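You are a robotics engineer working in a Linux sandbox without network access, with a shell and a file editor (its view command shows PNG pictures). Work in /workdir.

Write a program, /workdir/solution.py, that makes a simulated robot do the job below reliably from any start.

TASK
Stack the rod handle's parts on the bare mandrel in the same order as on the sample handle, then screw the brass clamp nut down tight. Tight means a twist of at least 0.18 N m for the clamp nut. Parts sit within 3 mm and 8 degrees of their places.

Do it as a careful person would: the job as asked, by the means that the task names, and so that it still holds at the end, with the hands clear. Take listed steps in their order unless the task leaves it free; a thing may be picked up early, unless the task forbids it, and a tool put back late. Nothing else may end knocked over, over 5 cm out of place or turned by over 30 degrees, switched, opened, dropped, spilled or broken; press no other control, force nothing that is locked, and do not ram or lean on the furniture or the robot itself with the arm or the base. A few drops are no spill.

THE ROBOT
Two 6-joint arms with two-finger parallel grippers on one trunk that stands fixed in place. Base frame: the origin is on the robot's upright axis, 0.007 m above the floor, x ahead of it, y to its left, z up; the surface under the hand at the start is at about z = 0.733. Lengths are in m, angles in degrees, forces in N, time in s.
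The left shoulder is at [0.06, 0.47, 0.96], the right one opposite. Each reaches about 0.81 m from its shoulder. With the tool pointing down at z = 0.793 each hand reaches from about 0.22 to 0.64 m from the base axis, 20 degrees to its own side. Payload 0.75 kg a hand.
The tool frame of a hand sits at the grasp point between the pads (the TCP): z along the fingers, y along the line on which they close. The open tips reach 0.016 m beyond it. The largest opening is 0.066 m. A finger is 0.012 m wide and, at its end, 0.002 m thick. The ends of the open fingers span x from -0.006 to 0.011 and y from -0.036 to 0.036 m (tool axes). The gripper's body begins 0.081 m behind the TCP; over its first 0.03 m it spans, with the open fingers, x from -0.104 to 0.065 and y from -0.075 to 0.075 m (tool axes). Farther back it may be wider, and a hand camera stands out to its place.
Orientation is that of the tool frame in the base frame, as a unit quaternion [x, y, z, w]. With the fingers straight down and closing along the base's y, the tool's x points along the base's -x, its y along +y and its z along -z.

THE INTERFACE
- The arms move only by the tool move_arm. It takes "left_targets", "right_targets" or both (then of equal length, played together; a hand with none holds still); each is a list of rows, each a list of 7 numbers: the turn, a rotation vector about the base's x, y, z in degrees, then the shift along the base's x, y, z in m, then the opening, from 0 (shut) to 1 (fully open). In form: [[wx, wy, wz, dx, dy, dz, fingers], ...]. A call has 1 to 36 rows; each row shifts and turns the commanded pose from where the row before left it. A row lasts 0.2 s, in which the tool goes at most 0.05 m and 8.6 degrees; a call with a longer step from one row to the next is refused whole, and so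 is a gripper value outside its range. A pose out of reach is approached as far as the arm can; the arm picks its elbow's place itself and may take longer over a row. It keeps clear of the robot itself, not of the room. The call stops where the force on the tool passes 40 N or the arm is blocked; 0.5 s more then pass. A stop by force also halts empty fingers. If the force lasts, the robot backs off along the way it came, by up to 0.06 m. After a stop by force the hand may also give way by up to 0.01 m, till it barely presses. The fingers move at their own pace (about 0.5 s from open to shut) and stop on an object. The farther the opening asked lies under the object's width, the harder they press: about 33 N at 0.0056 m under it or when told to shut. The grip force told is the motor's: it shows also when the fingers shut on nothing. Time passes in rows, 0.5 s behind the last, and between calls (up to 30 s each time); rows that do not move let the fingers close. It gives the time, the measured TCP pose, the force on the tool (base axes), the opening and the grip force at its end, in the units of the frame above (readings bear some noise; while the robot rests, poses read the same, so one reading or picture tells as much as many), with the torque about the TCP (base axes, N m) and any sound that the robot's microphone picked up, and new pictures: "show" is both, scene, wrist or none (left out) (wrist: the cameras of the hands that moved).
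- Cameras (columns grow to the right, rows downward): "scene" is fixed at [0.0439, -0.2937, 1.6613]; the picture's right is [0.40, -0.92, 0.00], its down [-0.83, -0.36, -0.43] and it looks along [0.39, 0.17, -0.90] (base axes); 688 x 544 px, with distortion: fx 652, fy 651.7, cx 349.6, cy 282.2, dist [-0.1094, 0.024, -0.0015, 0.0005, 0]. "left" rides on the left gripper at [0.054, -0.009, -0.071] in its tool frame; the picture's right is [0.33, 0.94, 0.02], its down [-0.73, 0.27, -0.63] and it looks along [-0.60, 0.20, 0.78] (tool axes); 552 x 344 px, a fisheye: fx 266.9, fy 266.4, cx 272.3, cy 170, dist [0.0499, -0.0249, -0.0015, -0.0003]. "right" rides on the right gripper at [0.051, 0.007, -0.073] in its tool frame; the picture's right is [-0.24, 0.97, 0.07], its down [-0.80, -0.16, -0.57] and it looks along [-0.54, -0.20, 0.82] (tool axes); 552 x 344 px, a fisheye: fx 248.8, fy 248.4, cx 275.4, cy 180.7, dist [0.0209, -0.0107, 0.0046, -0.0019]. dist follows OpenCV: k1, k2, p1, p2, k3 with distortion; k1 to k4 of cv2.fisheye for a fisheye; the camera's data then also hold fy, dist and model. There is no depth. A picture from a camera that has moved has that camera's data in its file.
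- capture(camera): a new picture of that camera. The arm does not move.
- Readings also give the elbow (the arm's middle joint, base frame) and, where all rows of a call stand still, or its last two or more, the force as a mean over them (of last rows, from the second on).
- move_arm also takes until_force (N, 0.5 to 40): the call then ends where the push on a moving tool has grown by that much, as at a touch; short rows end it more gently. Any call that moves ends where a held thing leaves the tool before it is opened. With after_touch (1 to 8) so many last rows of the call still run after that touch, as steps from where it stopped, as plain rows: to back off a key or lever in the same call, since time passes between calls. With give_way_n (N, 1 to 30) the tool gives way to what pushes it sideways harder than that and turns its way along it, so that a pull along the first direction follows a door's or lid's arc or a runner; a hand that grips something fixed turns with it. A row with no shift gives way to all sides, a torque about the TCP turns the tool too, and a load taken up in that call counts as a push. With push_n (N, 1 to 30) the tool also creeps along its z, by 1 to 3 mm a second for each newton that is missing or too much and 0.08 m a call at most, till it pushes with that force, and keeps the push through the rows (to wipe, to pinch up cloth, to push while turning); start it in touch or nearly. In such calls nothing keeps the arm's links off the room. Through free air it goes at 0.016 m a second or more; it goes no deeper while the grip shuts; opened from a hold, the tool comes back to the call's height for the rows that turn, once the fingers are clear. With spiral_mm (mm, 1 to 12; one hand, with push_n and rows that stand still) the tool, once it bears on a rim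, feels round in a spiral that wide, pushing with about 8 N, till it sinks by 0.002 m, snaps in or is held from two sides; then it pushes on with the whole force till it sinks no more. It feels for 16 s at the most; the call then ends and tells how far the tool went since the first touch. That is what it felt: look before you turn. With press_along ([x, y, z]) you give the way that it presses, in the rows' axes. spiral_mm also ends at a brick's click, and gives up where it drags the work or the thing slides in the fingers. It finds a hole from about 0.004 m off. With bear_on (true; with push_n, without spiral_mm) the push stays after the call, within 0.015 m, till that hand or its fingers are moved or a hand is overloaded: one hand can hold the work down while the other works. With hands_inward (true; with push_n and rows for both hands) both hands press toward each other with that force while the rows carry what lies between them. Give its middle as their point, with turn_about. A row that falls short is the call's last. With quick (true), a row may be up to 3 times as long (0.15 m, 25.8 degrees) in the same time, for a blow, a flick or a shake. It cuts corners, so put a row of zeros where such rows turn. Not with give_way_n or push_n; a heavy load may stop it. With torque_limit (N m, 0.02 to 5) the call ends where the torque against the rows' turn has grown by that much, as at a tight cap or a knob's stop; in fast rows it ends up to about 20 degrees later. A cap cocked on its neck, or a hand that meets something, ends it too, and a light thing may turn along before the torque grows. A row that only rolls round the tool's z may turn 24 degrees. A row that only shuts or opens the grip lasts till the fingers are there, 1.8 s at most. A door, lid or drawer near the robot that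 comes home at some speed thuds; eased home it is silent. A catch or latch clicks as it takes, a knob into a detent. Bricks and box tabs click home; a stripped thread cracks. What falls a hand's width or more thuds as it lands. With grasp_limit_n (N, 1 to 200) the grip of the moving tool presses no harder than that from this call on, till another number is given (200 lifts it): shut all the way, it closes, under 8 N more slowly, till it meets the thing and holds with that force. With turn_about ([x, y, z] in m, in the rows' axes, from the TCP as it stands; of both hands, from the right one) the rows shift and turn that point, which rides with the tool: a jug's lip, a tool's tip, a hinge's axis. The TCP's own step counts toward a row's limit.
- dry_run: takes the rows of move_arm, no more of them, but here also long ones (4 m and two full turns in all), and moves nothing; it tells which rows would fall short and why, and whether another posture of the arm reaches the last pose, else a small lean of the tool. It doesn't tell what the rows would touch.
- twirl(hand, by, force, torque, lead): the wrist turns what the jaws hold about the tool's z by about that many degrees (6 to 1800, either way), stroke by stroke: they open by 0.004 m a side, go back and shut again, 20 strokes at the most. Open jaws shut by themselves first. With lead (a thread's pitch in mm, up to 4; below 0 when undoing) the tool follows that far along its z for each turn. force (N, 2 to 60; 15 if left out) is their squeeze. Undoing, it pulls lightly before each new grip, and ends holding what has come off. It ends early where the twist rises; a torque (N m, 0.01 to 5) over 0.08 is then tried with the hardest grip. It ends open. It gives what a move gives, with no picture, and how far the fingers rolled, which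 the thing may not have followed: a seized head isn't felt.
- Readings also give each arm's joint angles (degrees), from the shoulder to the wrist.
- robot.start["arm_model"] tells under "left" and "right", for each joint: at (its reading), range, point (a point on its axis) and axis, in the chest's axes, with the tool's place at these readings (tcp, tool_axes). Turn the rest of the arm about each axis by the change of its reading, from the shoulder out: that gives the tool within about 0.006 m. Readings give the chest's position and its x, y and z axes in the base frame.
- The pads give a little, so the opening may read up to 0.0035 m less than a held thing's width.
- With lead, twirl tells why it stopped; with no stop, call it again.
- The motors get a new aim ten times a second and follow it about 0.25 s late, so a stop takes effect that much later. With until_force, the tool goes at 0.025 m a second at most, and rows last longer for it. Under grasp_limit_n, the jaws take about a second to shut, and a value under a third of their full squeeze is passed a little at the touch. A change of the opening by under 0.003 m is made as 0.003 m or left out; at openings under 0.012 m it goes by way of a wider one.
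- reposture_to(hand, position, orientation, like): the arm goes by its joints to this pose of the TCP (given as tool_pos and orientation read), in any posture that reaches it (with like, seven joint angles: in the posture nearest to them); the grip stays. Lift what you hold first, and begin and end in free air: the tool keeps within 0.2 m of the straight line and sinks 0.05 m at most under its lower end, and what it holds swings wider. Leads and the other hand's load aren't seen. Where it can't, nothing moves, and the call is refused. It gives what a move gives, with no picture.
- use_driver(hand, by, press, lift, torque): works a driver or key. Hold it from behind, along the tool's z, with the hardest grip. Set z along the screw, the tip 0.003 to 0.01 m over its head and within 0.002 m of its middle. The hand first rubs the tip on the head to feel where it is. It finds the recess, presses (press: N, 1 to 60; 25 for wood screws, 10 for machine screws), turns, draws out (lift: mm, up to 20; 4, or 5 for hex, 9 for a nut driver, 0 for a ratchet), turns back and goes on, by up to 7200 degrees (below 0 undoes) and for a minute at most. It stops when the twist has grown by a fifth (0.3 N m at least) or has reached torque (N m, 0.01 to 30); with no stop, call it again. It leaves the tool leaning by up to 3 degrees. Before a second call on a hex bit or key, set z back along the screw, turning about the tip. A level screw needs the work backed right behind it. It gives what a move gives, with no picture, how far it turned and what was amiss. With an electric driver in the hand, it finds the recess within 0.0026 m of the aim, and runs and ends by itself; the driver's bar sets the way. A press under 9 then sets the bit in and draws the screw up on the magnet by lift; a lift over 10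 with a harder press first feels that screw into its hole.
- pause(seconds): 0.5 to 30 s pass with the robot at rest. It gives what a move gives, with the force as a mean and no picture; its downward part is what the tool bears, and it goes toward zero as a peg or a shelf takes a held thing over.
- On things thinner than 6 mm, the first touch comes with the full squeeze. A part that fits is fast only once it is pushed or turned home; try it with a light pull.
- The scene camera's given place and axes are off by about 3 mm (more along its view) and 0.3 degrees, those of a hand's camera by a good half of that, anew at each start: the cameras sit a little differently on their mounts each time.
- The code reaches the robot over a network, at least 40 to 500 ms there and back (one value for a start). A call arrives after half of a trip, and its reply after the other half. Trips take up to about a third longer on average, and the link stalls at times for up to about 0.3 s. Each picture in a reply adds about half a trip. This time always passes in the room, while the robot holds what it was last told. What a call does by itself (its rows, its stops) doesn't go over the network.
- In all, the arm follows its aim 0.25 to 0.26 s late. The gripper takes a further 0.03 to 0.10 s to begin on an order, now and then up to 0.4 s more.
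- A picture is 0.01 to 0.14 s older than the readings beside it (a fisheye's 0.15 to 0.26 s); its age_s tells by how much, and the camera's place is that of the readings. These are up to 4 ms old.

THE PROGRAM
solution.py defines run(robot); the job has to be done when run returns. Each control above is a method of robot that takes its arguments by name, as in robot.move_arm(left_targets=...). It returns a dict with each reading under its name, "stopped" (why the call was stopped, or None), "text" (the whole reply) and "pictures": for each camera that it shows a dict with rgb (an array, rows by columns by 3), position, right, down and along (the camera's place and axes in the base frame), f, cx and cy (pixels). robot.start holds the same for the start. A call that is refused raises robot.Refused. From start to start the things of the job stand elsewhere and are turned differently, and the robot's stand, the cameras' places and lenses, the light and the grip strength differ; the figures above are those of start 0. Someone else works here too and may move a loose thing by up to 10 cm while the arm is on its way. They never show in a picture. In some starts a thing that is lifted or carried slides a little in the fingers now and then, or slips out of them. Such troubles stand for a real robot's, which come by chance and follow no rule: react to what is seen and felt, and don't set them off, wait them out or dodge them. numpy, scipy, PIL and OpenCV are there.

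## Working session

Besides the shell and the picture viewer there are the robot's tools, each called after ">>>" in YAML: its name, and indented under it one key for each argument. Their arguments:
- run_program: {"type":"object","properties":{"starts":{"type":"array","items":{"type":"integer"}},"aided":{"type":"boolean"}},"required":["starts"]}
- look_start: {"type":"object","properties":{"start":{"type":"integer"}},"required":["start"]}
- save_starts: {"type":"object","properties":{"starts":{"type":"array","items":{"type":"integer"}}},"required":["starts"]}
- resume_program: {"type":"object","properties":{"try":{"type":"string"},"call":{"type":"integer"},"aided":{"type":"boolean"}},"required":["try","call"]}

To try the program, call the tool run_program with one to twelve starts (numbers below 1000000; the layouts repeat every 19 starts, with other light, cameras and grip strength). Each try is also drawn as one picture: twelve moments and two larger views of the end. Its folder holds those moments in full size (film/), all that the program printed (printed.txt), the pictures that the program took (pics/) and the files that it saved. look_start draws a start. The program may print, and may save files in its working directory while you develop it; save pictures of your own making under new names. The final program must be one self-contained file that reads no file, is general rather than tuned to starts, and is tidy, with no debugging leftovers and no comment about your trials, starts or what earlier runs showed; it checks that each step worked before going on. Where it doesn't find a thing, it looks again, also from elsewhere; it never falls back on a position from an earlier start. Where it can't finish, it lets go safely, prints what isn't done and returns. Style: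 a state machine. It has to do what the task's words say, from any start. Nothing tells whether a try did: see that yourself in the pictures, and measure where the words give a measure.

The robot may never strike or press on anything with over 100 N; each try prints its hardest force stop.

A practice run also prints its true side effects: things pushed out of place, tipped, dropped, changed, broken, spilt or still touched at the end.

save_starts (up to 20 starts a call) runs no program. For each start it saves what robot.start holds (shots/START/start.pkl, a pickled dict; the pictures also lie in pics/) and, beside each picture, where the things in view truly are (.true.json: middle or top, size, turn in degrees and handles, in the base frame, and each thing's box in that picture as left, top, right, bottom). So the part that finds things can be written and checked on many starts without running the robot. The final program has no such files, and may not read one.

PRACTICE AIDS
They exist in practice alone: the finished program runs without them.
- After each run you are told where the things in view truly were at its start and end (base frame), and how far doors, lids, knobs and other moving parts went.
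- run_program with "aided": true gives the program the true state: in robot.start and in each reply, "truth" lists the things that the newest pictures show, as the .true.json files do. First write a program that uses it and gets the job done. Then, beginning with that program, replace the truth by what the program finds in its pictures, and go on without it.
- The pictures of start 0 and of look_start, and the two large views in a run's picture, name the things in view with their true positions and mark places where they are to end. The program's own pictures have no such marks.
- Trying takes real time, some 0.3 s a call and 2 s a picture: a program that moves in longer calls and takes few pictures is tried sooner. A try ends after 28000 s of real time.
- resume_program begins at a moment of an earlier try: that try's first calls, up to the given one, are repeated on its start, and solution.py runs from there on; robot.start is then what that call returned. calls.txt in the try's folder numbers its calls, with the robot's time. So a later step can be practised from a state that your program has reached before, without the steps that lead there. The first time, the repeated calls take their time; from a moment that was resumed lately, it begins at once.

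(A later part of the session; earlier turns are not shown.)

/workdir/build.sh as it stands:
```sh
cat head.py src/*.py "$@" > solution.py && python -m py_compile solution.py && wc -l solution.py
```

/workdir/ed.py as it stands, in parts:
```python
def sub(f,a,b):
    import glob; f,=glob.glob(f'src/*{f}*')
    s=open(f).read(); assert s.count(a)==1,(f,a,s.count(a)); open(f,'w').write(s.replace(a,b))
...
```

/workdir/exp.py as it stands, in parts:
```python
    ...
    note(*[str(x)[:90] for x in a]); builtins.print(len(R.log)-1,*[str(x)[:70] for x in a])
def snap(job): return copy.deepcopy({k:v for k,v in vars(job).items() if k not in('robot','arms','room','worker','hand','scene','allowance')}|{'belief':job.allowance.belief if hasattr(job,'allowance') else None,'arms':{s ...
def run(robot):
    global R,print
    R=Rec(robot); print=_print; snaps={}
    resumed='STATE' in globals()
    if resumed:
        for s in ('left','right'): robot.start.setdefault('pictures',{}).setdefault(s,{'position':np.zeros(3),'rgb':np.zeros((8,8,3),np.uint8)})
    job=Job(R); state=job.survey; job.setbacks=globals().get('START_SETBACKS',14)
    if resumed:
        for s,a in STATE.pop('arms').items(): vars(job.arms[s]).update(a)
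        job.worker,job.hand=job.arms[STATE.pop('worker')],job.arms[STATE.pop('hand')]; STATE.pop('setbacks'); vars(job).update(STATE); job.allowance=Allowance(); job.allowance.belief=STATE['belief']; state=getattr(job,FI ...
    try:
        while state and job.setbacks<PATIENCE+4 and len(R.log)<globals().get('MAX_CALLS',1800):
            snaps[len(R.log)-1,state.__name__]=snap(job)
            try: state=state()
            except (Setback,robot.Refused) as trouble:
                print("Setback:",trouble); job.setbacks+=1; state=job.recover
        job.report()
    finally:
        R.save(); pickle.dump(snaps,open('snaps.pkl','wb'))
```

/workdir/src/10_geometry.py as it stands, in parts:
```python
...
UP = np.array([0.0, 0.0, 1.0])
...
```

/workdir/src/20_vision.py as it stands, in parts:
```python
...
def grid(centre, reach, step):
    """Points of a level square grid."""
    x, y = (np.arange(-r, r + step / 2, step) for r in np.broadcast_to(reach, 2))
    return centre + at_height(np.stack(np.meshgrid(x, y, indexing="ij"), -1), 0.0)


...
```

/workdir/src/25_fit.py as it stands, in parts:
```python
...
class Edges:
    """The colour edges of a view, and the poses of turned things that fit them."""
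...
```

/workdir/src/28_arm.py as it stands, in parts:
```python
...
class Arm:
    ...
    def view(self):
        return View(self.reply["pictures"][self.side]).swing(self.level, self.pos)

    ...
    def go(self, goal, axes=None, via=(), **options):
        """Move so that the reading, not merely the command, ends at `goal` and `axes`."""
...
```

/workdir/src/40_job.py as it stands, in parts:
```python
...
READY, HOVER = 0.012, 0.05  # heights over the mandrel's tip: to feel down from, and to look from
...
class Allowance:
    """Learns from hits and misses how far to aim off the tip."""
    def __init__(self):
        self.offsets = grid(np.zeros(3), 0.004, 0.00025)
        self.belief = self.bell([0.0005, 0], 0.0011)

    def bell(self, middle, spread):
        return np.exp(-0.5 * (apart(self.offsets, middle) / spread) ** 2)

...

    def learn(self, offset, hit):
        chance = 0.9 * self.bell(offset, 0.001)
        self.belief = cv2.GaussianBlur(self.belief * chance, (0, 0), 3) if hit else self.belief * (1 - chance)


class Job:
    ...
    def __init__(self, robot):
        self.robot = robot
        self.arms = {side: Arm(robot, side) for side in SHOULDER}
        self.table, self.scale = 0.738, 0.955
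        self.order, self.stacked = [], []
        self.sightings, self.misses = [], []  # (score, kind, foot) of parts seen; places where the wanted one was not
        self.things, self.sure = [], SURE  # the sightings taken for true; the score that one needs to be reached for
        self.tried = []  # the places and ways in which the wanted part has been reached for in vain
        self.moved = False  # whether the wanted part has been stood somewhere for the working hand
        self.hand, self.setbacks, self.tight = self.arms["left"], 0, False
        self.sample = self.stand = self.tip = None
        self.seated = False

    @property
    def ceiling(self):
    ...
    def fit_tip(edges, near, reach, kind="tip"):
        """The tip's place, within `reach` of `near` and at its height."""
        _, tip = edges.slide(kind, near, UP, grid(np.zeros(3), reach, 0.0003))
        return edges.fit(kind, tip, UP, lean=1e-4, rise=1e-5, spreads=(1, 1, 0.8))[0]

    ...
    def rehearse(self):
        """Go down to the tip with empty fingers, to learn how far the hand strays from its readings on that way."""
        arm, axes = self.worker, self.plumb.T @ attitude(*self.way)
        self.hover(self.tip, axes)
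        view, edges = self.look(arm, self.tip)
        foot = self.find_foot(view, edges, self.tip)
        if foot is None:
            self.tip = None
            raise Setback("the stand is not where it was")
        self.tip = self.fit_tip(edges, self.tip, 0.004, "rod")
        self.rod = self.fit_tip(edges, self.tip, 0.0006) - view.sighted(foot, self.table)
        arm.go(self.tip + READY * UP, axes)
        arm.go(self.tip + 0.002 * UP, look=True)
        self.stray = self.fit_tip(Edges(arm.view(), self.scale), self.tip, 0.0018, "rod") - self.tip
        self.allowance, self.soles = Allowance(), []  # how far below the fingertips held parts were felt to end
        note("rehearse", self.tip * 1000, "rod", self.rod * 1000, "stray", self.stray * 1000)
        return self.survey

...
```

```bash
cd /workdir && sed -n 340,660p src/40_job.py
```

```text
        return agree > (0.38 if self.kind in SHINY else 0.52)

    def mistaken(self, view, foot):
        """Whether another kind of part, at the distance at which it looks as wide, explains the picture clearly better."""
        z, r = outline(self.kind, self.scale)
        sight, merit = (foot + z[-1] * UP - view.pos) / (r[-1] + r.max()), {}
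        for kind in LOOSE:
            z, r = outline(kind, self.scale)
            foot = view.pos + sight * (r[-1] + r.max()) - z[-1] * UP
            merit[kind] = view.likeness(kind, foot[None], self.scale)[0] * np.exp(-((foot[2] - self.table) / 0.025) ** 2)
        note("      kinds", {k[:4]: round(float(v), 2) for k, v in merit.items() if v > 0.2})
        return max(merit.values()) > max(merit[self.kind], 0.15) + 0.22

    def identify(self, arm, near, reach, rise):
        """Look for the wanted part near `near` and within `rise` of the table. Returns the view, its foot and its axis."""
        view, edges = self.look(arm, near)
        found = view.search(self.kind, grid(near, reach, 0.002), self.scale, 0.1)
        for _, foot in sorted(found, key=lambda f: apart(f[1], near) - 0.05 * f[0]) + [(0, near)]:
            foot, axis, agree = edges.follow(self.kind, foot, UP, 0.008)
            like = view.likeness(self.kind, foot[None], self.scale)[0]
            note("   part", (foot - arm.pos) * 1000, "dz", round((foot[2] - self.table) * 1000), np.degrees(axis[:2]), round(agree, 2), round(like, 2))
            if self.convincing(agree - 0.07) and agree + like > 0.8 and abs(foot[2] - self.table) < rise and not self.mistaken(view, foot):
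                return view, foot, axis
        raise self.missed()

    def approach(self):
        """Come down over the part in steps, looking at it from each."""
        arm, height = self.hand, self.size(self.kind)[0]
        arm.travel(self.target + 0.12 * np.cos(np.radians(self.grasp_way[1])) ** 2 * UP, self.grasp_way, self.ceiling, look=True)
        far = self.identify(arm, self.target, 0.03, 0.027)
        before = arm.pos
        arm.go(self.grasp_point(arm, far[1]) + (height + 0.025) * UP, look=True)
        view, foot, axis = self.identify(arm, far[1], 0.012, 0.017)
        moved = before - arm.pos
        upright = swing_onto(unit(moved), unit(moved + foot - far[0].sighted(far[1], foot[2]))) @ UP
        self.target, = arm.relevel(view, unit(upright * moved[2] + 4 * axis * height), foot)
        goal = self.grasp_point(arm, self.target) + 0.012 * UP
        arm.go(goal, arm.posed(goal, arm.way), via=[at_height(goal, arm.pos[2] - 0.008)])
        return self.grasp

    def grasp(self):
        """Set the open fingertips on the table on both sides of the part, and close them."""
        arm, radius = self.hand, self.size(self.kind)[1]
        for attempt in range(5):
            if attempt:
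                goal = 0.65 * self.grasp_point(arm, self.target) + 0.35 * arm.pos
                arm.lift(0.015, rest=0)
                arm.go(goal + 0.006 * UP)
            touched = arm.sink(self.target[2] - 0.015)
            view, table = arm.view(), arm.pos[2] - 0.006 * np.sin(np.radians(abs(arm.way[1])))
            foot, _, agree = Edges(view, self.scale).follow(self.kind, at_height(self.target, table), UP, 0.008)
            note("   touch", touched, round((table - self.target[2]) * 1000, 1), (foot - self.target) * 1000, round(agree, 2))
            if not (touched and self.convincing(agree)) or np.ptp([foot[2], table, self.target[2]]) > 0.013:
                raise Setback(f"the fingers do not get round the {self.kind}")
            self.target = view.sighted(foot, table)
            off = (self.grasp_point(arm, self.target) - arm.pos) @ rot(2, np.radians(arm.way[0]))
            note("      off", off * 1000, round(arm.push, 1))
            if abs(off[0]) < 0.0025 and abs(off[1]) < 0.004:
                break
        arm.grip(0.0, look=True, grasp_limit_n=15 if self.kind == "butt ring" else 60)
        axes = arm.level @ arm.axes
        self.held = (foot - arm.pos) @ axes * [1, 0, 1] + [0, arm.middle, 0], UP @ axes
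        if not self.find_held(arm):
            arm.grip(2 * radius + ROOM_TO_GRIP)
            raise Setback(f"the {self.kind} was not caught")
        view, foot = arm.view(), arm.pos + axes @ self.held[0]
        self.seat = (view.sighted(foot, arm.pos[2]) - arm.pos) @ axes  # its foot, taken as level with the fingertips
        arm.middle, self.tried = self.seat[1], []
        self.sightings = [sighting for sighting in self.sightings if apart(sighting[2], self.chosen) > 0.02]
        arm.lift(0.075, rest=0)
        return self.thread if arm is self.worker and arm.way[1] == self.way[1] else self.put_down

    def find_held(self, arm):
        """Measure anew how the part sits between the fingers. Returns whether it is there."""
        if abs(arm.width + 0.002 - 2 * self.size(self.kind)[1]) > 0.005:
            note("   width", arm.width)
            return False
        axes, edges = arm.level @ arm.axes, Edges(arm.view(), self.scale)
        foot, axis, agree = edges.follow(self.kind, arm.pos + axes @ self.held[0], axes @ self.held[1], 0.004)
        self.held = (foot - arm.pos) @ axes, axis @ axes
        note("   held", self.held[0] * 1000, np.degrees(axis[:2]), round(agree, 2), arm.width)
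        return self.convincing(agree)

    def off_centre(self):
        """How far the held part's axis lies from the middle of the pads."""
        return abs((self.seat + self.held[1] * min(self.size(self.kind)[0] / 2, 0.02))[0])

    def put_down(self):
        """Stand the held part on a free spot where the working hand can take it the way it needs to."""
        arm, (height, radius) = self.hand, self.size(self.kind)
        spot, way = self.room.free_spot(arm.side, self.worker.side, 2 * radius + ROOM_TO_GRIP, arm.way[1], self.way[1])
        note("   put down", spot[:2] * 1000, np.round(way))
        arm.travel(spot + 0.05 * UP, way, self.ceiling)
        arm.go(spot + 0.02 * UP)
        arm.sink(spot[2] - 0.02)
        arm.grip(2 * radius + ROOM_TO_GRIP)
        arm.lift(height + 0.02, rest=0)
        self.moved, self.misses = True, [miss for miss in self.misses if apart(miss[1], spot) > 0.045]
        return self.survey

    # ------------------------------------------------------------ threading a part on

    @property
    def sole(self):
        return np.median(self.soles[-7:] or 0.0)

    def carrying_pose(self):
        """The reading at which the held part stands plumb on the tip."""
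        arm, axes = self.worker, attitude(*self.way)
        axes = swing_onto(axes @ self.held[1], UP) @ axes
        sight = axes @ (self.seat - arm.eye)
        return self.tip + self.stray - axes @ self.seat + sight * self.sole / sight[2], self.plumb.T @ axes

    def follow_held(self):
        """Allow for the part's having slid in the fingers. Returns how far it has."""
        before = self.held[0]
        if not self.find_held(self.worker):
            raise Setback(f"the {self.kind} has slipped")
        slid = self.held[0] - before
        if np.linalg.norm(np.cross(slid, unit(before - self.worker.eye))) < 0.0007:
            return 0.0
        self.seat = self.seat + slid
        note("   SLID", slid * 1000)
        return np.linalg.norm(slid)

    def follow_tip(self):
        """Allow for the stand's having moved. Unless its foot bears the old place out, the tip has to show clearly."""
        view, edges = self.look(self.worker, self.tip)
        foot = self.find_foot(view, edges, self.tip)
        guesses = [self.tip] + ([] if foot is None else [view.sighted(foot, self.table) + self.rod])
        tips = np.array([self.fit_tip(edges, guess, 0.0015) for guess in guesses])
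        clear = edges.score("tip", self.tip, UP, tips - self.tip) + 0.1 * (apart(tips, self.tip) < 0.002)
        note("   tip", (tips[clear.argmax()] - self.tip) * 1000, (tips[-1] - tips[0]) * 1000, foot is None, round(clear.max(), 2))
        if clear.max() < 0.35 and (foot is None or apart(*tips) > 0.003):
            self.tip = None
            raise Setback("the stand is not where it was")
        self.tip = tips[clear.argmax()]

    def feel_for_tip(self, offset, depth):
        """Lower the held part at this offset from the tip. Returns whether it was stopped short of `depth`, and where."""
        arm, ahead = self.worker, rot(2, np.radians(self.way[0]))
        self.hover(*self.carrying_pose())
        self.follow_held()
        if (attitude(*self.way) @ self.held[1])[2] < np.cos(np.radians(9)) or self.off_centre() > 0.0065:
            raise Setback(f"the {self.kind} sits askew in the fingers")
        self.follow_tip()
        contact, axes = self.carrying_pose()
        goal = contact + ahead @ offset
        arm.go(goal + READY * UP, within_reach(arm.side, goal + READY * UP, axes))
        for _ in range(6):
            if self.soles and arm.pos[2] > goal[2] + 0.004 and arm.push < 6.5:
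                arm.go(at_height(goal + 0.2 * (arm.pos - goal), arm.pos[2] - 0.003), rest=1)
        stopped = arm.press(goal[2] - depth, 0.009)
        reached = (arm.pos - contact) @ ahead
        arm.shrug(0.007 * stopped, look=True)
        note("  ", "STOPPED" if stopped else "IN", reached * 1000, "drop", round(self.sole * 1000, 1))
        return stopped, reached

    def thread(self):
        """Get the rod into the held part's bore. The first part is set on the tip off its bore, to feel the height."""
        self.worker.level = self.plumb
        for _ in range(10):
            if self.soles:
                stopped, reached = self.feel_for_tip(self.allowance.best(), 0.012 if self.kind == NUT else min(0.006 + self.size(self.kind)[0] / 4, 0.014))
                self.allowance.learn(reached, reached[2] < -0.0035)
                if reached[2] < -0.0045 and stopped == (self.kind == NUT):
                    return self.release
            else:
                stopped, reached = self.feel_for_tip([0, 0.005, 0], 0.014)
            if stopped and (reached[2] > -0.0035 or not self.soles):
                self.soles.append(self.sole + reached[2])
        self.tip = None
        raise Setback(f"the {self.kind} does not go on")

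    def release(self):
        """Let go of the part, so that it slides down the rod, and see that it is on it."""
        arm, (height, radius) = self.worker, self.size(self.kind)
        if self.follow_held() > 0.003:
            return self.thread
        arm.grip(2 * radius + 0.012)
        self.hover(*self.carrying_pose())
        view, stack = self.look(arm, self.tip)[0], self.stack_height(self.stacked)

        def shows(kind, top):
            return view.share(OUTLINES[kind][-1][2], self.tip + self.rod * (top / self.rod[2] - 1) + circle(12) * 0.009)

        old, new = shows(["stand", *self.stacked][-1], stack), max(shows(self.kind, foot + height) for foot in np.linspace(stack, self.rod[2], 25))
        note("   top", round(old, 2), round(new, 2))
        if old > new + 0.4:
            raise Setback(f"the {self.kind} is not on the stack")
        self.stacked.append(self.kind)
        self.moved, self.sure = False, SURE
        return self.survey

    # ------------------------------------------------------------ the nut

    def find_nut(self, *guesses):
        """Measure where the nut's foot is. Returns the middle of its rim in the tool frame."""
        arm = self.worker
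        edges = Edges(arm.view(), self.scale)
        foot, _, agree = max((edges.follow(NUT, guess, UP, 0.012) for guess in (self.nut, *guesses)), key=itemgetter(2))
        note("   nut", (foot - self.tip) * 1000, (foot - arm.pos) * 1000, round(agree, 2))
        if agree < 0.4 or abs(foot[2] - self.nut[2]) > 0.015:
            raise Setback("the nut is not in sight")
        self.nut, self.tip = foot, at_height(foot, self.tip[2])
        return (foot + outline(NUT, self.scale)[0].mean() * UP - arm.pos) @ arm.level @ arm.axes

    def reach_nut(self):
        """Bring the open fingers down round the nut. Seen from opposite sides, it shows where the wrist's axis is."""
        arm = self.worker
        self.take_turn(arm, NUT_OPENING)
        if apart(self.tip, self.stand) > 0.04:
            self.tip = at_height(self.stand, self.tip[2])
        arm.level = self.plumb
        self.way, self.nut = self.posture(arm, self.tip), self.tip - 0.01 * UP
        axes = self.plumb.T @ attitude(*self.way)
        self.hover(self.tip, axes)
        seen = self.look(arm, self.tip)[0].search(NUT, grid(self.nut, 0.05, 0.002), self.scale, 0.3)
        self.find_nut(*(foot for _, foot in seen[:1]))
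        goal = self.tip + self.stray + 0.006 * UP
        arm.go(goal, within_reach(arm.side, goal, axes))
        arm.roll(90, look=True)
        seen = self.find_nut()
        arm.half_turn(-90, look=True)
        carried = self.held[0] + outline(NUT, self.scale)[0].mean() * self.held[1]
        self.hub = at_height((seen + self.find_nut()) / 2, carried[2] + 0.001)  # any deeper, the pads would hook under the rim
        note("hub", self.hub * 1000, arm.middle)
        arm.roll(0, look=True)
        off = arm.level @ arm.axes @ (self.find_nut() - self.hub)
        arm.go(arm.pos + off + 0.002 * UP)
        return self.tighten if self.seated else self.run_down

    def centre(self):
        """Bring the wrist's axis onto the nut, and the pads level with its rim."""
        arm = self.worker
        for _ in range(5):
            axes, before = arm.level @ arm.axes, arm.pos
            off = self.find_nut() - self.hub
            note("centre", off * 1000, round(arm.push, 1))
            if np.hypot(*off[:2]) < 0.0013 and abs(off[2]) < 0.002:
                break
            if abs(off[1]) > 0.008:
                off[2] = 0.004  # the rim may hang on a pad, and comes off it when the hand sinks
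            off = axes @ off
            arm.settle(before[2] + off[2])
            off = off + before - arm.pos
            arm.sidle(0.8 * (off - axes[:, 2] * off[2] / axes[2, 2]), look=True)

    def run_down(self):
        """Spin the nut down with a light grip, till it resists or sinks no farther."""
        arm, heights = self.worker, []
        reach = 400 / max(self.way[1], 4.5)  # a leaning hand can follow the nut only a short way
        recent = int(400 / reach)
        while len(heights) <= recent or heights[-1] < heights[-1 - recent] - 0.0006:
            arm.roll(-reach, look=True)
            self.centre()
            heights.append(self.nut[2])
            arm.grip(0.0, grasp_limit_n=7, rest=0)
            try:
                arm.roll(reach, 9, torque_limit=0.07 + 0.002 * self.way[1], rest=1)
            except Halted as stop:
                note("   ", stop)
                if "torque" not in str(stop):
                    raise
                break
            finally:
                arm.let_go(NUT_OPENING)
        self.seated = True
        return self.reach_nut

    def tighten(self):
        """Turn the nut on with a hard grip, till the twist is well over what is asked or the stand slips round."""
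        arm, peak = self.worker, 0.0
        ample = 1.5 * TIGHT + 0.45 * np.sin(np.radians(self.way[1]))  # a leaning wrist also feels the stand's rocking
        for _ in range(4):
            arm.sidle(twist=-28, rest=0)
            arm.sidle(twist=4, look=True)
            self.centre()
            arm.grip(0.0, grasp_limit_n=60)
            arm.bear_down(6.5)
            twists = [0.0]
            while len(twists) < 17 and sum(twists[-3:]) < 3 * ample:
                arm.sidle(twist=3)
                twists.append(arm.twist)
            arm.let_go(NUT_OPENING)
            arm.sidle(twist=27 - 3 * len(twists), rest=0)
            note("tighten", np.round(twists, 2).tolist(), round((self.nut[2] - self.tip[2]) * 1000, 1), loud=True)
            peak = max(peak, *twists)
            if sum(twists[-3:]) >= 3 * ample or peak < TIGHT / 2:
                break
        self.seated = self.tight = peak > TIGHT and self.nut[2] < self.tip[2] - 0.009
        if not self.tight:
            raise Setback("the nut is not down tight")
        arm.lift(0.05, rest=0)
        return self.finish

    # ------------------------------------------------------------ setbacks and the end

    def recover(self):
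        """Get the hand clear and empty; then begin again from a fresh look, unless too much has gone wrong."""
        arm = self.hand
        if NUT in self.stacked or not arm.holding:
            arm.let_go(max(arm.opening, 0.04))
        if arm.pos[2] < self.ceiling - 0.03:
            arm.lift(0.06, rest=0)
        if arm.holding:
            self.put_down()
        return self.survey if self.setbacks < PATIENCE and not self.tight else self.finish

    def finish(self):
        for arm in self.arms.values():
            self.park(arm)

    def report(self):
        missing = Counter(STOCK + [NUT]) - Counter(self.stacked)
        if missing:
            print("Not done: still to be put on the mandrel:", ", ".join(missing.elements()))
        print("Done: the handle is stacked and the nut is tight." if self.tight else "Not done: the nut is not tight.")
```

```bash
cd /workdir && cat src/28_arm.py
```

```text
# ---------------------------------------------------------------- arms
# A hand's position is that of the point midway between its fingertips.

SHOULDER = {"left": np.array([0.06, 0.47, 0.96]), "right": np.array([0.06, -0.47, 0.96])}
UPPER_ARM, FOREARM, HAND, ELBOW_SET = 0.30585, 0.3, 0.2157, np.radians(11.23)
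TOOL_IN_WRIST = np.array([[0, 0, 1.0], [0, 1, 0], [-1, 0, 0]])
JOINT_PLAY = np.radians([0.28, 2.4, 0.8, 0.25, 0.4, 0.4])  # command travel that friction swallows
REACH = 0.596  # of the wrist from the shoulder, with the elbow still bent a little
WRIST_BEND = np.radians(118)
FINGERTIP = 0.016  # beyond the TCP
WIDEST = 0.066


def forward(side, q):
    """Hand position and tool axes for joint angles."""
    swing = rot(2, q[..., 0])
    upper = swing @ rot(1, q[..., 1] + ELBOW_SET)
    fore = swing @ rot(1, q[..., 1] + q[..., 2] - np.pi / 2)
    hand = fore @ rot(0, q[..., 3]) @ rot(1, q[..., 4]) @ rot(0, q[..., 5])
    pos = SHOULDER[side] + UPPER_ARM * upper[..., 2] + FOREARM * fore[..., 0] + HAND * hand[..., 0]
    return pos, hand @ TOOL_IN_WRIST


def inverse(side, pos, axes):
    """Elbow-up joint angles for hand poses."""
    wrist = pos - HAND * axes[..., 2] - SHOULDER[side]
    swing = np.arctan2(wrist[..., 1], wrist[..., 0])
    cos_bend = ((wrist**2).sum(-1) - UPPER_ARM**2 - FOREARM**2) / (2 * UPPER_ARM * FOREARM)
    bend = np.arccos(np.clip(cos_bend, -1, 1))
    lean = np.arctan2(np.hypot(wrist[..., 0], wrist[..., 1]), wrist[..., 2])
    lean = lean - np.arctan2(FOREARM * np.sin(bend), UPPER_ARM + FOREARM * np.cos(bend))
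    fore = rot(2, swing) @ rot(1, lean + bend - np.pi / 2)
    m = np.swapaxes(fore, -1, -2) @ axes @ TOOL_IN_WRIST.T
    return np.stack([swing, lean - ELBOW_SET, bend + ELBOW_SET,
                     np.arctan2(m[..., 1, 0], -m[..., 2, 0]),
                     np.arccos(np.clip(m[..., 0, 0], -1, 1)),
                     np.arctan2(m[..., 0, 1], m[..., 0, 2])], -1)


def stretch(side, pos, axes):
    """The wrist's distance from the shoulder."""
    return np.linalg.norm(pos - HAND * axes[..., 2] - SHOULDER[side], axis=-1)


def within_reach(side, pos, axes):
    """The tool axes, leaned outwards as far as it takes for the arm to reach `pos` and the wrist to bend."""
    out = pos - SHOULDER[side]
    far, pivot = np.linalg.norm(out), unit(np.cross(axes[:, 2], out))
    allowed = np.arccos(np.clip((far**2 + HAND**2 - REACH**2) / (2 * far * HAND), -1, 1))
    axes = turn(pivot * max(np.arccos(axes[:, 2] @ out / far) - allowed, 0)) @ axes
    while inverse(side, pos, axes)[4] > WRIST_BEND:
        axes = turn(pivot * 0.005) @ axes
    return axes


def swung(side, pos, axes, rise):
    """A pose raised by turning the shoulder alone, which needs no more reach."""
    q = inverse(side, pos, axes)
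    q[1] -= rise / apart(pos, SHOULDER[side])
    return forward(side, q)


def bearing(side, pos):
    return np.degrees(np.arctan2(*(pos - SHOULDER[side])[1::-1]))


class Setback(Exception):
    """A step did not work."""


class Halted(Setback):
    """The robot ended a move early."""


class Arm:
    """One arm: follows its commanded pose and allows for the friction in its joints."""

    def __init__(self, robot, side):
        self.robot, self.side = robot, side
        self.read(robot.start)
        self.aim, self.aim_axes = self.pos + FINGERTIP * (DOWN - self.axes)[:, 2], DOWN
        self.eye = (robot.start["pictures"][side]["position"] - self.pos) @ self.axes
        self.way = np.zeros(2)  # heading and tilt
        self.level = np.eye(3)  # turns directions as they are read into true ones
        self.middle = 0.0  # the tool y at which the camera sees the jaws meet
        self.opening = WIDEST
        self.slack = np.zeros(6)

    @property
    def holding(self):
        return self.opening == 0 and self.width > 0.004

    def read(self, reply):
        side = self.side
        self.reply = reply
        self.axes = Rotation.from_quat(reply[f"{side}_orientation"]).as_matrix()
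        self.pos = np.array(reply[f"{side}_tool_pos"]) + FINGERTIP * self.axes[:, 2]
        self.width = reply[f"{side}_grip_width"]
        self.push = reply.get(f"{side}_mean force", reply[f"{side}_force"])[2]
        self.twist = -self.axes[:, 2] @ reply[f"{side}_moment"]
        mirror = np.array([-1, 1, 1, -1, 1, -1]) if side == "left" else 1
        self.q = np.radians(np.delete(reply[f"{side}_joint angles"], 2)) * mirror

    def view(self):
        return View(self.reply["pictures"][self.side]).swing(self.level, self.pos)

    def relevel(self, view, upright, *points):
        """Learn that what `view` shows as `upright` is plumb. Corrects the view and returns the corrected points."""
        rotation = swing_onto(upright, UP)
        self.level = rotation @ self.level
        view.swing(rotation, self.pos)
        return [self.pos + rotation @ (point - self.pos) for point in points]

    def posed(self, pos, way):
        """The axes to command at `pos` for a true heading and tilt."""
        return within_reach(self.side, pos, self.level.T @ attitude(*way))

    def trace(self, poses):
        """The commanded poses, one for each row, that lead through `poses`."""
        pos, axes, out = self.aim, self.aim_axes, []
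        for goal, goal_axes, step in poses:
            spin = rotvec(goal_axes @ axes.T)
            n = int(max(1, np.ceil(np.linalg.norm(goal - pos) / step), np.ceil(np.degrees(np.linalg.norm(spin)) / 8)))
            out += [(pos + (goal - pos) * k / n, turn(spin * k / n) @ axes) for k in range(1, n + 1)]
            pos, axes = goal, goal_axes
        return out

    def foresee(self, rows):
        """Where the hand will come to rest after these rows, and the slack left in each joint."""
        aims = inverse(self.side, np.array([self.aim] + [r[0] for r in rows]),
                       np.array([self.aim_axes] + [r[1] for r in rows]))
        slack = self.slack
        for change in np.diff(aims, axis=0):
            slack = np.clip(slack + change, -JOINT_PLAY / 2, JOINT_PLAY / 2)
        q = self.q + aims[-1] - aims[0] - (slack - self.slack)
        return self.pos + forward(self.side, q)[0] - forward(self.side, self.q)[0], slack

    def play(self, rows, look=False, rest=2, **options):
        """Send rows to the robot, followed by `rest` rows in which the arm settles."""
        self.slack = self.foresee(rows)[1]
        rows = rows + [rows[-1]] * rest
        while rows:
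            batch, rows = rows[:36], rows[36:]
            targets = [np.r_[np.degrees(rotvec(axes @ last_axes.T)), pos - last - FINGERTIP * (axes - last_axes)[:, 2], self.opening / WIDEST].tolist()
                       for (last, last_axes), (pos, axes) in zip([(self.aim, self.aim_axes), *batch], batch)]
            shown = {"show": "wrist"} if look and not rows else {}
            self.read(self.robot.move_arm(**{f"{self.side}_targets": targets}, **shown, **options))
            self.aim, self.aim_axes = batch[-1]
            if self.reply["stopped"] or "out of reach" in self.reply["text"]:
                self.aim, self.aim_axes, self.slack = self.pos, self.axes, np.zeros(6)
                self.way = way_of(self.level @ self.axes, bearing(self.side, self.pos))
                raise Halted(self.reply["stopped"] or "out of reach")

    def go(self, goal, axes=None, via=(), **options):
        """Move so that the reading, not merely the command, ends at `goal` and `axes`."""
        axes = self.aim_axes if axes is None else axes @ self.axes.T @ self.aim_axes
        via = [(self.aim + point - self.pos, axes, 0.025) for point in via]
        aim = self.aim + goal - self.pos
        for _ in range(16):
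            rows = self.trace([*via, (aim, axes, 0.02)])
            miss = goal - self.foresee(rows)[0]
            if np.linalg.norm(miss) < 3e-5:
                break
            aim = aim + np.clip(0.8 * miss, -0.004, 0.004)
        self.play(rows, **options)

    def travel(self, goal, way, ceiling, then=(), **options):
        """Rise to `ceiling`, cross over while turning to `way`, and come down on `goal`."""
        start, end = at_height(self.aim, max(ceiling, self.aim[2])), at_height(goal, max(ceiling, goal[2]))
        corners = [np.append(self.aim, self.way), np.append(start, self.way), np.append(end, way), np.append(goal, way)]
        poses = []
        for a, b in zip(corners, corners[1:]):
            count = int(np.ceil(max(np.linalg.norm((b - a)[:3]) / 0.04, np.linalg.norm((b - a)[3:]) / 7)))
            poses += [(p[:3], self.posed(p[:3], p[3:]), 0.045) for p in np.linspace(a, b, count + 1)[1:]]
        self.way = np.array(way, float)
        self.play(self.trace([*poses, *then] or [(self.aim, self.aim_axes, 1)]), **options)

    def lift(self, height, **options):
        """Rise straight up. The shoulder takes up its play first, or the wrist would sweep the fingers sideways."""
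        play = (self.slack[1] + JOINT_PLAY[1] / 2) * apart(self.aim, SHOULDER[self.side])
        pos, axes = swung(self.side, self.aim, self.aim_axes, play)
        steps = [pos + z * UP for z in np.linspace(0, height, 4)]
        self.play(self.trace([(p, within_reach(self.side, p, axes), 0.03) for p in steps]), **options)

    def press(self, level, strain=0.03, step=0.002):
        """Feel the way straight down to `level`. Returns whether something stopped the hand."""
        lowest, free, lost = self.pos[2], min(self.push, 5), 0.0
        while self.pos[2] > level:
            self.play([swung(self.side, self.aim, self.aim_axes, -step) if lost else (self.aim - step * UP, self.aim_axes)], rest=1)
            lost = lost + step if self.pos[2] > lowest - 0.001 else 0.0
            if lost >= strain or self.push > max(free, 3) + (4 if lost else 8):
                return True
            if not lost:
                lowest, free = self.pos[2], min(self.push, free + 1)
        return False

    def shrug(self, rise, **options):
        self.play([swung(self.side, self.aim, self.aim_axes, rise)], **options)

    def sink(self, level, strain=0.03):
        """Like `press`, but ease off from what stops the hand, and take a picture."""
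        stopped = self.press(level, strain)
        self.shrug(0.007 * stopped, look=True)
        return stopped

    def roll(self, to, step=20, **options):
        """Turn the last joint alone, to `to` degrees."""
        angle = to - np.degrees(inverse(self.side, self.aim, self.aim_axes)[5])
        steps = np.linspace(0, np.radians(angle), int(abs(angle) // step) + 2)[1:]
        self.play([(self.aim, self.aim_axes @ rot(2, part)) for part in steps], **options)


    def half_turn(self, to, **options):
        """Roll half a turn. Where other joints stir with it, the commanded axis lies elsewhere than thought."""
        before = self.q
        self.roll(to, **options)
        tcp = self.aim - FINGERTIP * self.aim_axes[:, 2]
        leaned = self.aim_axes @ turn(1e-4 * np.eye(3))
        q = inverse(self.side, tcp + FINGERTIP * leaned[..., 2], leaned)
        lean = np.linalg.lstsq((q[:2] - q[2])[:, 2:5].T / 1e-4, (self.q - before)[2:5], rcond=None)[0]
        self.aim_axes = self.aim_axes @ turn([*lean / 2, 0])
        self.aim = tcp + FINGERTIP * self.aim_axes[:, 2]
        note("   sync", np.degrees(lean / 2), np.degrees(self.q - before)[:5])

    def sidle(self, shift=(0, 0), twist=0.0, **options):
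        """Shift the TCP sideways and turn it clockwise about the vertical, with shoulder and elbow at rest."""
        joints = [0, 3, 4, 5]
        pos, axes = forward(self.side, self.q + 1e-4 * np.eye(7, 6)[joints + [6]])
        tcp, spin = pos - FINGERTIP * axes[..., 2], rotvec(axes[:4] @ axes[4].T) @ self.level.T
        slopes = np.c_[(tcp[:4] - tcp[4])[:, :2], -spin[:, 2], spin @ at_height(self.pos - SHOULDER[self.side], 0.0)] / 1e-4
        change = np.linalg.solve(slopes.T, [*shift[:2], np.radians(twist), 0])
        play = (np.sign(change) * JOINT_PLAY[joints] / 2 - self.slack[joints]) * (abs(change) > JOINT_PLAY[joints] / 4)
        q = inverse(self.side, self.aim, self.aim_axes)
        q[joints] += change + 0.6 * play
        self.play(self.trace([(*forward(self.side, q), 0.005)]), **options)

    def settle(self, level):
        """Creep up or down till the hand is near this height."""
        for _ in range(22):
            if abs(level - self.pos[2]) < 0.0016:
                break
            self.shrug(0.003 * np.sign(level - self.pos[2]), rest=0)

    def stay(self, **options):
        self.play([(self.aim, self.aim_axes)], **options)

    def grip(self, opening, **options):
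        self.opening = float(opening)
        self.stay(**options)

    def bear_down(self, push):
        """Creep down till the hand feels this push from below."""
        for _ in range(12):
            if self.push < push:
                note("   bear", self.push)
                self.shrug(-0.003, rest=0)

    def let_go(self, opening):
        """Open the fingers once they no longer pull upwards."""
        if self.holding:
            self.bear_down(-2.5)
        self.grip(opening, rest=0)
```

```bash
cd /workdir && cat head.py && cat src/25_fit.py && sed -n 1,75p src/20_vision.py
```

```text
from collections import Counter
from functools import cache, reduce
from operator import itemgetter

import cv2
import numpy as np
from scipy.ndimage import distance_transform_edt
from scipy.spatial.transform import Rotation



# ---------------------------------------------------------------- exact poses from edges


class Edges:
    """The colour edges of a view, and the poses of turned things that fit them."""

    def __init__(self, view, scale):
        self.view, self.scale = view, scale
        self.phase = 0.0  # of the flutes
        rgb = cv2.GaussianBlur(view.rgb, (0, 0), 0.7)
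        grey = rgb.mean(-1, keepdims=True)
        level = cv2.GaussianBlur(grey, (0, 0), 6)[..., None] + 40
        channels = np.concatenate([grey, 1.5 * cv2.GaussianBlur(rgb[..., ::2] - grey, (0, 0), 0.7)], -1)
        self.slopes = [cv2.Sobel(channels, cv2.CV_32F, *order, scale=1 / 8) / level for order in ((1, 0), (0, 1))]

    def contour(self, kind, foot, axis):
        """Points and tangents of the edges that a thing shows to the camera, evenly spread over the picture."""
        z, r = outline(kind, self.scale)
        colours = [point[2] for point in OUTLINES[kind]]
        high = (self.view.pos - foot) @ axis
        x = unit(self.view.pos - foot - high * axis)
        far = (self.view.pos - foot) @ x
        limb = (r[:-1] + np.diff(r) / np.diff(z) * (high - z[:-1])) / far  # cosine at which each band turns away
        limbs, ring = np.concatenate([[2.0], limb, [-2.0]]), circle(96)
        arcs = [(ring, BORE * self.scale, z[-1])] * (kind in LOOSE)
        for i in reversed(range(int(z[0] < 0), len(z))):
            below, above = ring[:, 0] > limbs[i], ring[:, 0] > limbs[i + 1]
            crease = colours[i] != colours[i - 1] or (i == len(z) - 1 and z[i] - z[i - 1] > 0.003)
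            arcs.append((ring[(below != above) | (above & crease)], r[i], z[i]))
        points = [arc * radius + height * UP for arc, radius, height in arcs]
        tangents = [np.cross(UP, arc) for arc, _, _ in arcs]
        for i in np.flatnonzero(abs(limb) < 1):
            at = np.arange(0.0005, z[i + 1] - z[i], 0.001)[:, None] / (z[i + 1] - z[i])
            for sign in (-1, 1):
                out = np.array([limb[i], sign * np.sqrt(1 - limb[i] ** 2), 0])
                a, b = out * r[i] + z[i] * UP, out * r[i + 1] + z[i + 1] * UP
                points.append(a + at * (b - a))
                tangents.append(0 * at + unit(b - a))
        points, tangents = np.concatenate(points), np.concatenate(tangents)
        sight = np.array([far, 0, high]) - points
        crossing = points[:, None] + sight[:, None] * ((z - points[:, 2:]) / sight[:, 2:])[..., None]
        seen = ~((z > points[:, 2:] + 0.001) & (apart(crossing, np.zeros(2)) < r - 0.0001)).any(1)
        if kind in FLUTED:
            rim = (points[:, 2] >= z[-2]) & (apart(points, np.zeros(2)) > 2 * BORE)
            seen &= ~rim | (tangents[:, 2] == 0)
            out = at_height(points, 0.0) * rim[:, None] * FLUTE_DEPTH
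            wave = FLUTES * np.arctan2(points[:, 1:2], points[:, :1]) + self.phase
            points, tangents = points + out * np.cos(wave), tangents - out * np.sin(wave) * FLUTES / r[-1]
        frame = np.array([x, np.cross(axis, x), axis])
        points, tangents = foot + points[seen] @ frame, tangents[seen] @ frame
        pixels = self.view.project(points)
        inside = ((pixels > 1) & (pixels < np.array(self.view.rgb.shape[1::-1]) - 2)).all(1, keepdims=True)
        even = np.unique(pixels // 2 * inside, axis=0, return_index=True)[1]
        return points[even], tangents[even]

    def across(self, points, tangents):
        """Pixels of edge points and the unit normals of the edges there."""
        pixels = self.view.project(points)
        along = unit(self.view.project(points + 1e-4 * tangents) - pixels)
        return pixels, along[..., ::-1] * [1, -1]

    def strength(self, pixels, normals):
        """How clear an edge with these normals is at these pixels, from 0 to 1."""
        dx, dy = (View.pick(slope, pixels) for slope in self.slopes)
        nx, ny = normals[..., :1], normals[..., 1:]
        slope = np.sqrt(np.maximum(((dx * nx + dy * ny) ** 2 - 2 * (dx * ny - dy * nx) ** 2).sum(-1), 0))
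        return slope / (slope + 0.02)

    def nearest(self, pixels, normals, spread):
        """For each point the distance along its normal to the likeliest edge, and that edge's strength."""
        steps = np.arange(-2.5 * spread - 1, 2.5 * spread + 1.1, 0.5)
        profile = self.strength(pixels[:, None] + steps[:, None] * normals[:, None], normals[:, None])
        profile = cv2.GaussianBlur(profile / (1 - profile), (5, 1), 1.0)
        before, here, after = profile[:, :-2], profile[:, 1:-1], profile[:, 2:]
        clear = here / (1 + here) * ((here >= before) & (here > after))
        best = np.arange(len(pixels)), (clear**2 * np.exp(-0.5 * (steps[1:-1] / spread) ** 2)).argmax(1)
        shift = 0.25 * (after - before)[best] / np.maximum(2 * here - before - after, 1e-6)[best]
        return steps[1:-1][best[1]] + np.clip(shift, -0.25, 0.25), clear[best]

    def score(self, kind, foot, axis, shifts):
        """For each shift of a thing: how much of its contour lies on edges while its top face stays plain."""
        points, tangents = self.contour(kind, foot, axis)
        normals = self.across(points, tangents)[1]
        z, r = outline(kind, self.scale)
        inner = BORE * self.scale * (kind in LOOSE)
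        face = foot + z[-1] * axis + circle(8)[:, :2] @ sideways(axis) * (inner + r[-1]) * 0.48
        streaks = self.across(face, axis)[1]
        return np.concatenate([(self.strength(self.view.project(points + batch), normals) ** 2).mean(-1)
                               - 0.3 * (self.strength(self.view.project(face + batch), streaks) ** 2).mean(-1)
                               for batch in np.array_split(shifts[:, None], len(shifts) // 500 + 1)])

    def slide(self, kind, foot, axis, shifts):
        """The best of these shifts of a thing: its score and its foot."""
        shifts = shifts.reshape(-1, 3)
        score = self.score(kind, foot, axis, shifts)
        return score.max(), foot + shifts[score.argmax()]

    def fit(self, kind, foot, axis, lean, rise=0.1, spreads=(3, 3, 2, 2, 1.4, 1, 1, 1)):
        """Refine a pose that is known to `lean` (radians) and `rise` (m): foot, axis, share of edges that agree."""
        first_foot, first_axis = foot, axis
        prior = np.diag(np.array([0.1, 0.1, rise, lean, lean]) ** -2.0)
        for spread in spreads:
            points, tangents = self.contour(kind, foot, axis)
            pixels, normals = self.across(points, tangents)
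            gap, clear = self.nearest(pixels, normals, spread)
            sides = sideways(axis)
            moves = [*np.eye(3), *(np.cross(np.cross(axis, side), points - foot) for side in sides)]
            slopes = np.array([((self.view.project(points + 1e-5 * move) - pixels) * normals).sum(-1) for move in moves]).T / 1e-5
            pull, step = prior @ np.concatenate([first_foot - foot, sides @ (first_axis - axis)]), np.zeros(5)
            for width in (1.0, 0.6, 0.4):
                weight = clear**2 / (1 + ((gap - slopes @ step) / (width * spread)) ** 2)
                step = np.linalg.solve(slopes.T * weight @ slopes + prior, slopes.T @ (weight * gap) + pull)
            foot, axis = foot + step[:3], unit(axis + step[3:] @ sides)
        return foot, axis, float(np.mean((abs(gap - slopes @ step) < 1) & (clear > 0.4)))

    def follow(self, kind, foot, axis, reach):
        """Find a thing again within `reach` of where it is expected."""
        tried = []
        for nearer in (0, 0.05, -0.05):
            start, slid = foot + nearer * (self.view.pos - foot), []
            for self.phase in np.arange(10 if kind in FLUTED else 1) * np.pi / 5:
                slid.append((*self.slide(kind, start, axis, grid(np.zeros(3), reach, 0.0005)), self.phase))
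            _, start, self.phase = max(slid, key=first)
            tried.append(self.fit(kind, start, axis, lean=0.05))
            if tried[-1][2] > 0.65:
                break
        return max(tried, key=itemgetter(2))


# ---------------------------------------------------------------- what things look like

# Colours as logs of (brightness against the table's, red/green and blue/green against the robot's grey): mean, spread.
COLOURS = {
    "table": ((-0.05, 0.0, 0.0), (0.22, 0.025, 0.03)),
    "black": ((-1.05, 0.0, 0.0), (0.27, 0.04, 0.06)),
    "blue": ((-0.65, -0.6, 0.6), (0.45, 0.22, 0.2)),
    "red": ((-0.85, 1.15, 0.0), (0.45, 0.3, 0.28)),
    "cork": ((0.02, 0.17, -0.32), (0.22, 0.05, 0.07)),
    "dull cork": ((-0.35, 0.185, -0.33), (0.3, 0.05, 0.08)),
    "burl": ((-0.7, 0.215, -0.14), (0.2, 0.05, 0.06)),
    "brass": ((-0.5, 0.21, -0.76), (0.45, 0.07, 0.2)),
    "silver": ((-0.12, 0.0, -0.02), (0.35, 0.03, 0.04)),
    "mirror": ((-0.12, 0.0, -0.02), (0.35, 0.03, 0.04)),
    "slate": ((-0.38, -0.05, 0.06), (0.17, 0.03, 0.04)),
    "wood": ((-0.44, 0.19, -0.22), (0.2, 0.045, 0.06)),
    "yellow": ((-0.1, 0.1, -0.76), (0.28, 0.09, 0.2)),
}
SHADES, SHADE_SPREAD = (-0.5, -0.15, 0.2), np.float32([0.05, 0.015, 0.015])  # what an upright face may add to these
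RIVALS = {"cork": ["brass", "burl"], "dull cork": ["brass"], "burl": ["black", "cork"], "brass": ["cork"], "yellow": ["cork"], "black": ["burl"]}

# Turned outlines from the foot up: (height mm, radius mm, colour from there to the next point).
OUTLINES = {
    "butt ring": [(0, 13.5, "black"), (2, 14.8, "black"), (11, 14.8, "black"), (14, 13, "black")],
    "blue ring": [(0, 13.5, "blue"), (0.7, 14, "blue"), (7.3, 14, "blue"), (8, 13.5, "blue")],
    "red ring": [(0, 13.5, "red"), (0.7, 14, "red"), (7.3, 14, "red"), (8, 13.5, "red")],
    "burl ring": [(0, 13.5, "burl"), (0.7, 14, "burl"), (11.3, 14, "burl"), (12, 13.5, "burl")],
    "long cork": [(0, 13, "dull cork"), (12, 13.9, "dull cork"), (24, 14.2, "dull cork"), (36, 13.9, "dull cork"), (48, 13, "cork")],
    "short cork": [(0, 13, "dull cork"), (6.5, 13.9, "dull cork"), (13, 14.2, "dull cork"), (19.5, 13.9, "dull cork"), (26, 13, "cork")],
    "reel seat": [(0, 12.5, "mirror"), (8.5, 12.5, "silver"), (13.7, 10, "black"), (38.2, 10, "black"), (41.2, 12.5, "silver"),
                  (51, 12.5, "black"), (60, 12.6, "black")],
    "winding check": [(0.7, 12, "silver"), (10, 8.1, "silver")],
    "clamp nut": [(5, 14.5, "brass"), (15, 14.5, "brass")],
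    "stand": [(0, 50, "black"), (18, 50, "slate")],
    "sample": [(0, 43, "wood"), (21, 43, "wood")],
    "blank": [(0, 4, "black"), (12, 4, "black")],
    "rod": [(-30, 4, "steel"), (-21, 4, "thread"), (-1.4, 4, "thread"), (0, 3.05, "steel")],
    "tip": [(-13, 4, "thread"), (-1.4, 4, "thread"), (0, 3.05, "steel")],
    "bottle": [(203, 16, "yellow"), (216, 16, "yellow")],
    "socket": [(57, 17, "black"), (85, 17, "black")],
}
# Bystanders, known by their tops, as upright cylinders: (x, y, radius, height) in mm.
BYSTANDERS = {
    "bottle": [(0, 0, 35, 160), (0, 0, 28, 185), (0, 0, 20, 216)],
    "socket": [(0, 0, 22, 85), (0, 0, 43, 55)] + [(x, y, 22, 55) for x in (-25, 25) for y in (-25, 25)],
}
STOCK = ["butt ring", "blue ring", "blue ring", "red ring", "burl ring", "burl ring",
         "long cork", "short cork", "reel seat", "winding check"]
NUT = "clamp nut"
LOOSE = sorted(set(STOCK)) + [NUT]
SHINY = NUT, "reel seat", "winding check"
BORE = 0.00425
FLUTED, FLUTES, FLUTE_DEPTH = (NUT, "reel seat"), 14, 0.041  # round the top band; as a share of its radius
MANDREL, STACK_BASE = 0.242, 0.021


def outline(kind, scale):
    """Heights and radii in metres."""
    return np.array([point[:2] for point in OUTLINES[kind]]).T * (1 if kind in BYSTANDERS else scale) / 1000


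def circle(count, start=0.0, end=2 * np.pi):
    angle = start + (np.arange(count) + 0.5) / count * (end - start)
    return np.stack([np.cos(angle), np.sin(angle), 0 * angle], -1)


def grid(centre, reach, step):
    """Points of a level square grid."""
    x, y = (np.arange(-r, r + step / 2, step) for r in np.broadcast_to(reach, 2))
    return centre + at_height(np.stack(np.meshgrid(x, y, indexing="ij"), -1), 0.0)


class View:
```

```bash
cd /workdir && cat ed.py && cat > e50.py <<'EOF'
from ed import *
sub('job','''        self.offsets = grid(np.zeros(3), 0.004, 0.00025)
        self.belief = self.bell([0.0005, 0], 0.0011)
''','''        self.offsets = grid(np.zeros(3), 0.004, 0.00025)
        self.belief = self.learnt = self.bell([0.0005, 0], 0.0011)
''')
sub('job','''    def learn(self, offset, hit):
        chance = 0.9 * self.bell(offset, 0.001)
        self.belief = cv2.GaussianBlur(self.belief * chance, (0, 0), 3) if hit else self.belief * (1 - chance)
''','''    def renew(self):
        """Forget the misses of an earlier grip, and allow that the new one may be far off."""
        self.belief = self.learnt / self.learnt.max() + 0.04 * self.bell([0, 0], 0.0025)

    def learn(self, offset, hit):
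        chance = 0.9 * self.bell(offset, 0.001)
        self.belief = self.belief * (chance if hit else 1 - chance)
        if hit:
            self.learnt = cv2.GaussianBlur(self.belief, (0, 0), 3)
''')
sub('job','''        self.worker.level = self.plumb
        for _ in range(10):''','''        self.worker.level = self.plumb
        self.allowance.renew()
        for _ in range(10):''')
sub('job','''        arm.go(self.tip + READY * UP, axes)
        arm.go(self.tip + 0.002 * UP, look=True)
        self.stray = self.fit_tip(Edges(arm.view(), self.scale), self.tip, 0.0018, "rod") - self.tip
        self.allowance, self.soles = Allowance(), []  # how far below the fingertips held parts were felt to end
''','''        self.soles = []  # how far below the fingertips held parts were felt to end
        if not self.stacked:
            arm.go(self.tip + READY * UP, axes)
            arm.go(self.tip + 0.002 * UP, look=True)
            self.stray = self.fit_tip(Edges(arm.view(), self.scale), self.tip, 0.0018, "rod") - self.tip
''')
sub('job','''        self.seated = False

''','''        self.allowance, self.seated = Allowance(), False

''')
EOF
python e50.py && sed -i "s/'belief':job.allowance.belief if/'belief':job.allowance.learnt if/; s/job.allowance.belief=STATE/job.allowance.belief=job.allowance.learnt=STATE/" exp.py && sh build.sh dev.py exp.py && cat brief.py nn.sh && python brief.py 035_start13 | tail -30
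```

```text
def sub(f,a,b):
    import glob; f,=glob.glob(f'src/*{f}*')
    s=open(f).read(); assert s.count(a)==1,(f,a,s.count(a)); open(f,'w').write(s.replace(a,b))
def put(f,name,text):
    """replace a whole def by name"""
    import glob,re; f,=glob.glob(f'src/*{f}*'); L=open(f).read().split('\n')
    i,=[k for k,l in enumerate(L) if re.match(rf' *def {name}\(',l)]; ind=len(L[i])-len(L[i].lstrip()); j=i+1
    while j<len(L) and (not L[j].strip() or len(L[j])-len(L[j].lstrip())>ind): j+=1
    while not L[j-1].strip(): j-=1
    L[i:j]=text.strip('\n').split('\n') if text.strip() else []
    open(f,'w').write('\n'.join(L))
1558 solution.py
import sys,re
for n in sys.argv[1:]:
    print('==',n); line=''
    for l in open(f'runs/{n}/notes.txt'):
        i,t=l.rstrip().split(' ',1); t2=re.sub(r'\s+',' ',t).replace('[ ','[').strip()
        if t.startswith('centre'): continue
        if not t.startswith(' '):
            if line: print(line)
            line=f'{i} {t2[:70]}'
        elif t2.startswith('off'): line+=' o'+t2[3:t2.index(']')+1].strip()
        elif t2.startswith(('STOPPED','IN')): line+=' '+t2[:2]+t2[t2.index('['):t2.index(']')+1]
        elif t2.startswith('put'): line+=' PUT'
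        elif not t2.startswith(('part','touch','held','tip','trail','kinds','nut','top','bear','sync')): line+=' '+t2[:50]
    print(line)
# usage: nn.sh run from to
awk -v a=$2 -v b=$3 '$1>=a&&$1<=b' runs/$1/notes.txt | grep -v -E "trail|Setback: the .* not where" | tr -s ' ' | sed "s/\[ /[/g; s/'//g; s/; the commanded.*//" | cut -c1-130
== 035_start13
6 tip [348.2 111.1 959.4] scale 0.915 table 0.738 [-0.3 -1.2 -0. ] [-51.
9 rehearse [348.7 110.9 959.4] rod [-0.1 0.2 221.4] stray [-0.3 -0. -0. 
12 sample [366.6 238.4 738. ] 0.03 0.62 True
13 sample [369.3 239.2 738. ] 0.03 0.61 True
15 butt ring right [223.6 76.4] [157. 20.] 0.005 0.027 o[-1.9 -5.6 -2.1] o[-0.8 -0.2 -2.1] PUT
56 butt ring left [321.3 -3.7] [-109. 0.] 0.015 0.03 o[2.5 2.2 0. ] o[1.6 -0.2 0. ] ST[-0.5 3.7 -1.8] IN[0.2 0.6 -10.7]
111 blue ring right [333.5 -201.8] [80. 0.] 0.024 0.047 o[0.3 -3.2 0. ] PUT
151 blue ring left [308.8 -5. ] [-116. 0.] 0.014 0.031 o[-2.4 -1. 0. ] IN[0.8 0.5 -8.7]
182 long cork right [279. -109.9] [77. 0.] 0.015 0.023 o[-2.2 -0.6 0. ] PUT
221 long cork left [329.4 -1.2] [-90. 0.] 0.01 0.023 o[0.9 1.4 0. ] SLID [0.6 -0.7 -0.2] IN[0.3 0. -14.1]
255 burl ring left [307.1 -50.9] [-5. 0.] 0.01 0.027 o[-0.4 2.6 0. ] IN[0.6 0.1 -11.3]
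286 red ring left [217.1 227.1] [-165. 20.] 0.006 0.027 o[-2.9 -3.6 -2.1] o[-2.8 4. -2.1] o[-3.1 3.7 -2.1] o[-2.8 3.2 -2.1] o[-1.1 3.7 -2.1]
315 Setback: stopped in row 1 (left hand): the force on the tool passed it
318 red ring left [216.1 217. ] [-196. 20.] 0.001 0.027 o[-1.2 -3.7 -2.1] PUT
353 red ring left [326.9 -27.5] [-140. 0.] 0.018 0.034 o[-0.2 0.9 0. ] IN[0.7 0.5 -9. ]
382 reel seat left [260.5 -46.8] [-33. 0.] 0.005 0.022 o[-2.2 -0.7 0. ] IN[1.2 0.4 -14.4]
416 blue ring right [403. -57.] [56. 20.] 0.018 0.048 o[-2.7 -1.2 -2.1] o[-1.7 -1.3 -2.1] PUT
461 blue ring left [263.1 -8.2] [-31. 0.] 0.009 0.024 o[0. 0.3 0. ] IN[0.8 0. -8.5]
493 short cork left [439.4 210.8] [26. -10.] -0.015 0.007 o[2.1 -2.7 -1. ] PUT
531 short cork left [268.8 -8.8] [-30. 0.] 0.009 0.029 o[1.6 -0.1 0. ] IN[1.4 0.4 -12.8]
566 burl ring left [288.9 261.1] [-66. 0.] 0.002 0.015 o[-1.3 -2.2 0. ] IN[1.3 -0.1 -10.1]
597 winding check right [217.2 -63.2] [153. 30.] 0.01 0.032 o[-3. -1.7 -3. ] o[-2.1 1. -3. ] PUT
633 winding check left [260.1 -9.3] [-37. 0.] 0.009 0.019 o[-3.1 -0.7 0. ] o[-0.7 2.7 0. ] ST[2.3 0.7 -1.4] IN[0.6 0.1 -10.3]
691 clamp nut right [327.3 -140.2] [57. 0.] 0.022 0.075 o[0.3 -1.6 0. ] PUT
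727 clamp nut left [269.6 -4.7] [-30. 0.] 0.012 0.03 o[-3.3 2.6 0. ] o[-0.5 -1.4 0. ] ST[1.1 0.3 -6.5]
779 hub [0.1 -0.1 -6.7] 0.0002885785985434826 stopped in row 19 (left hand): the torque grew by 
858 hub [0.7 -0.9 -6.7] 0.0002885785985434826
889 tighten [0.0, 0.15, 0.2, 0.22, 0.27, 0.3, 0.26] -16.9
891 Done: the handle is stacked and the nut is tight.
```

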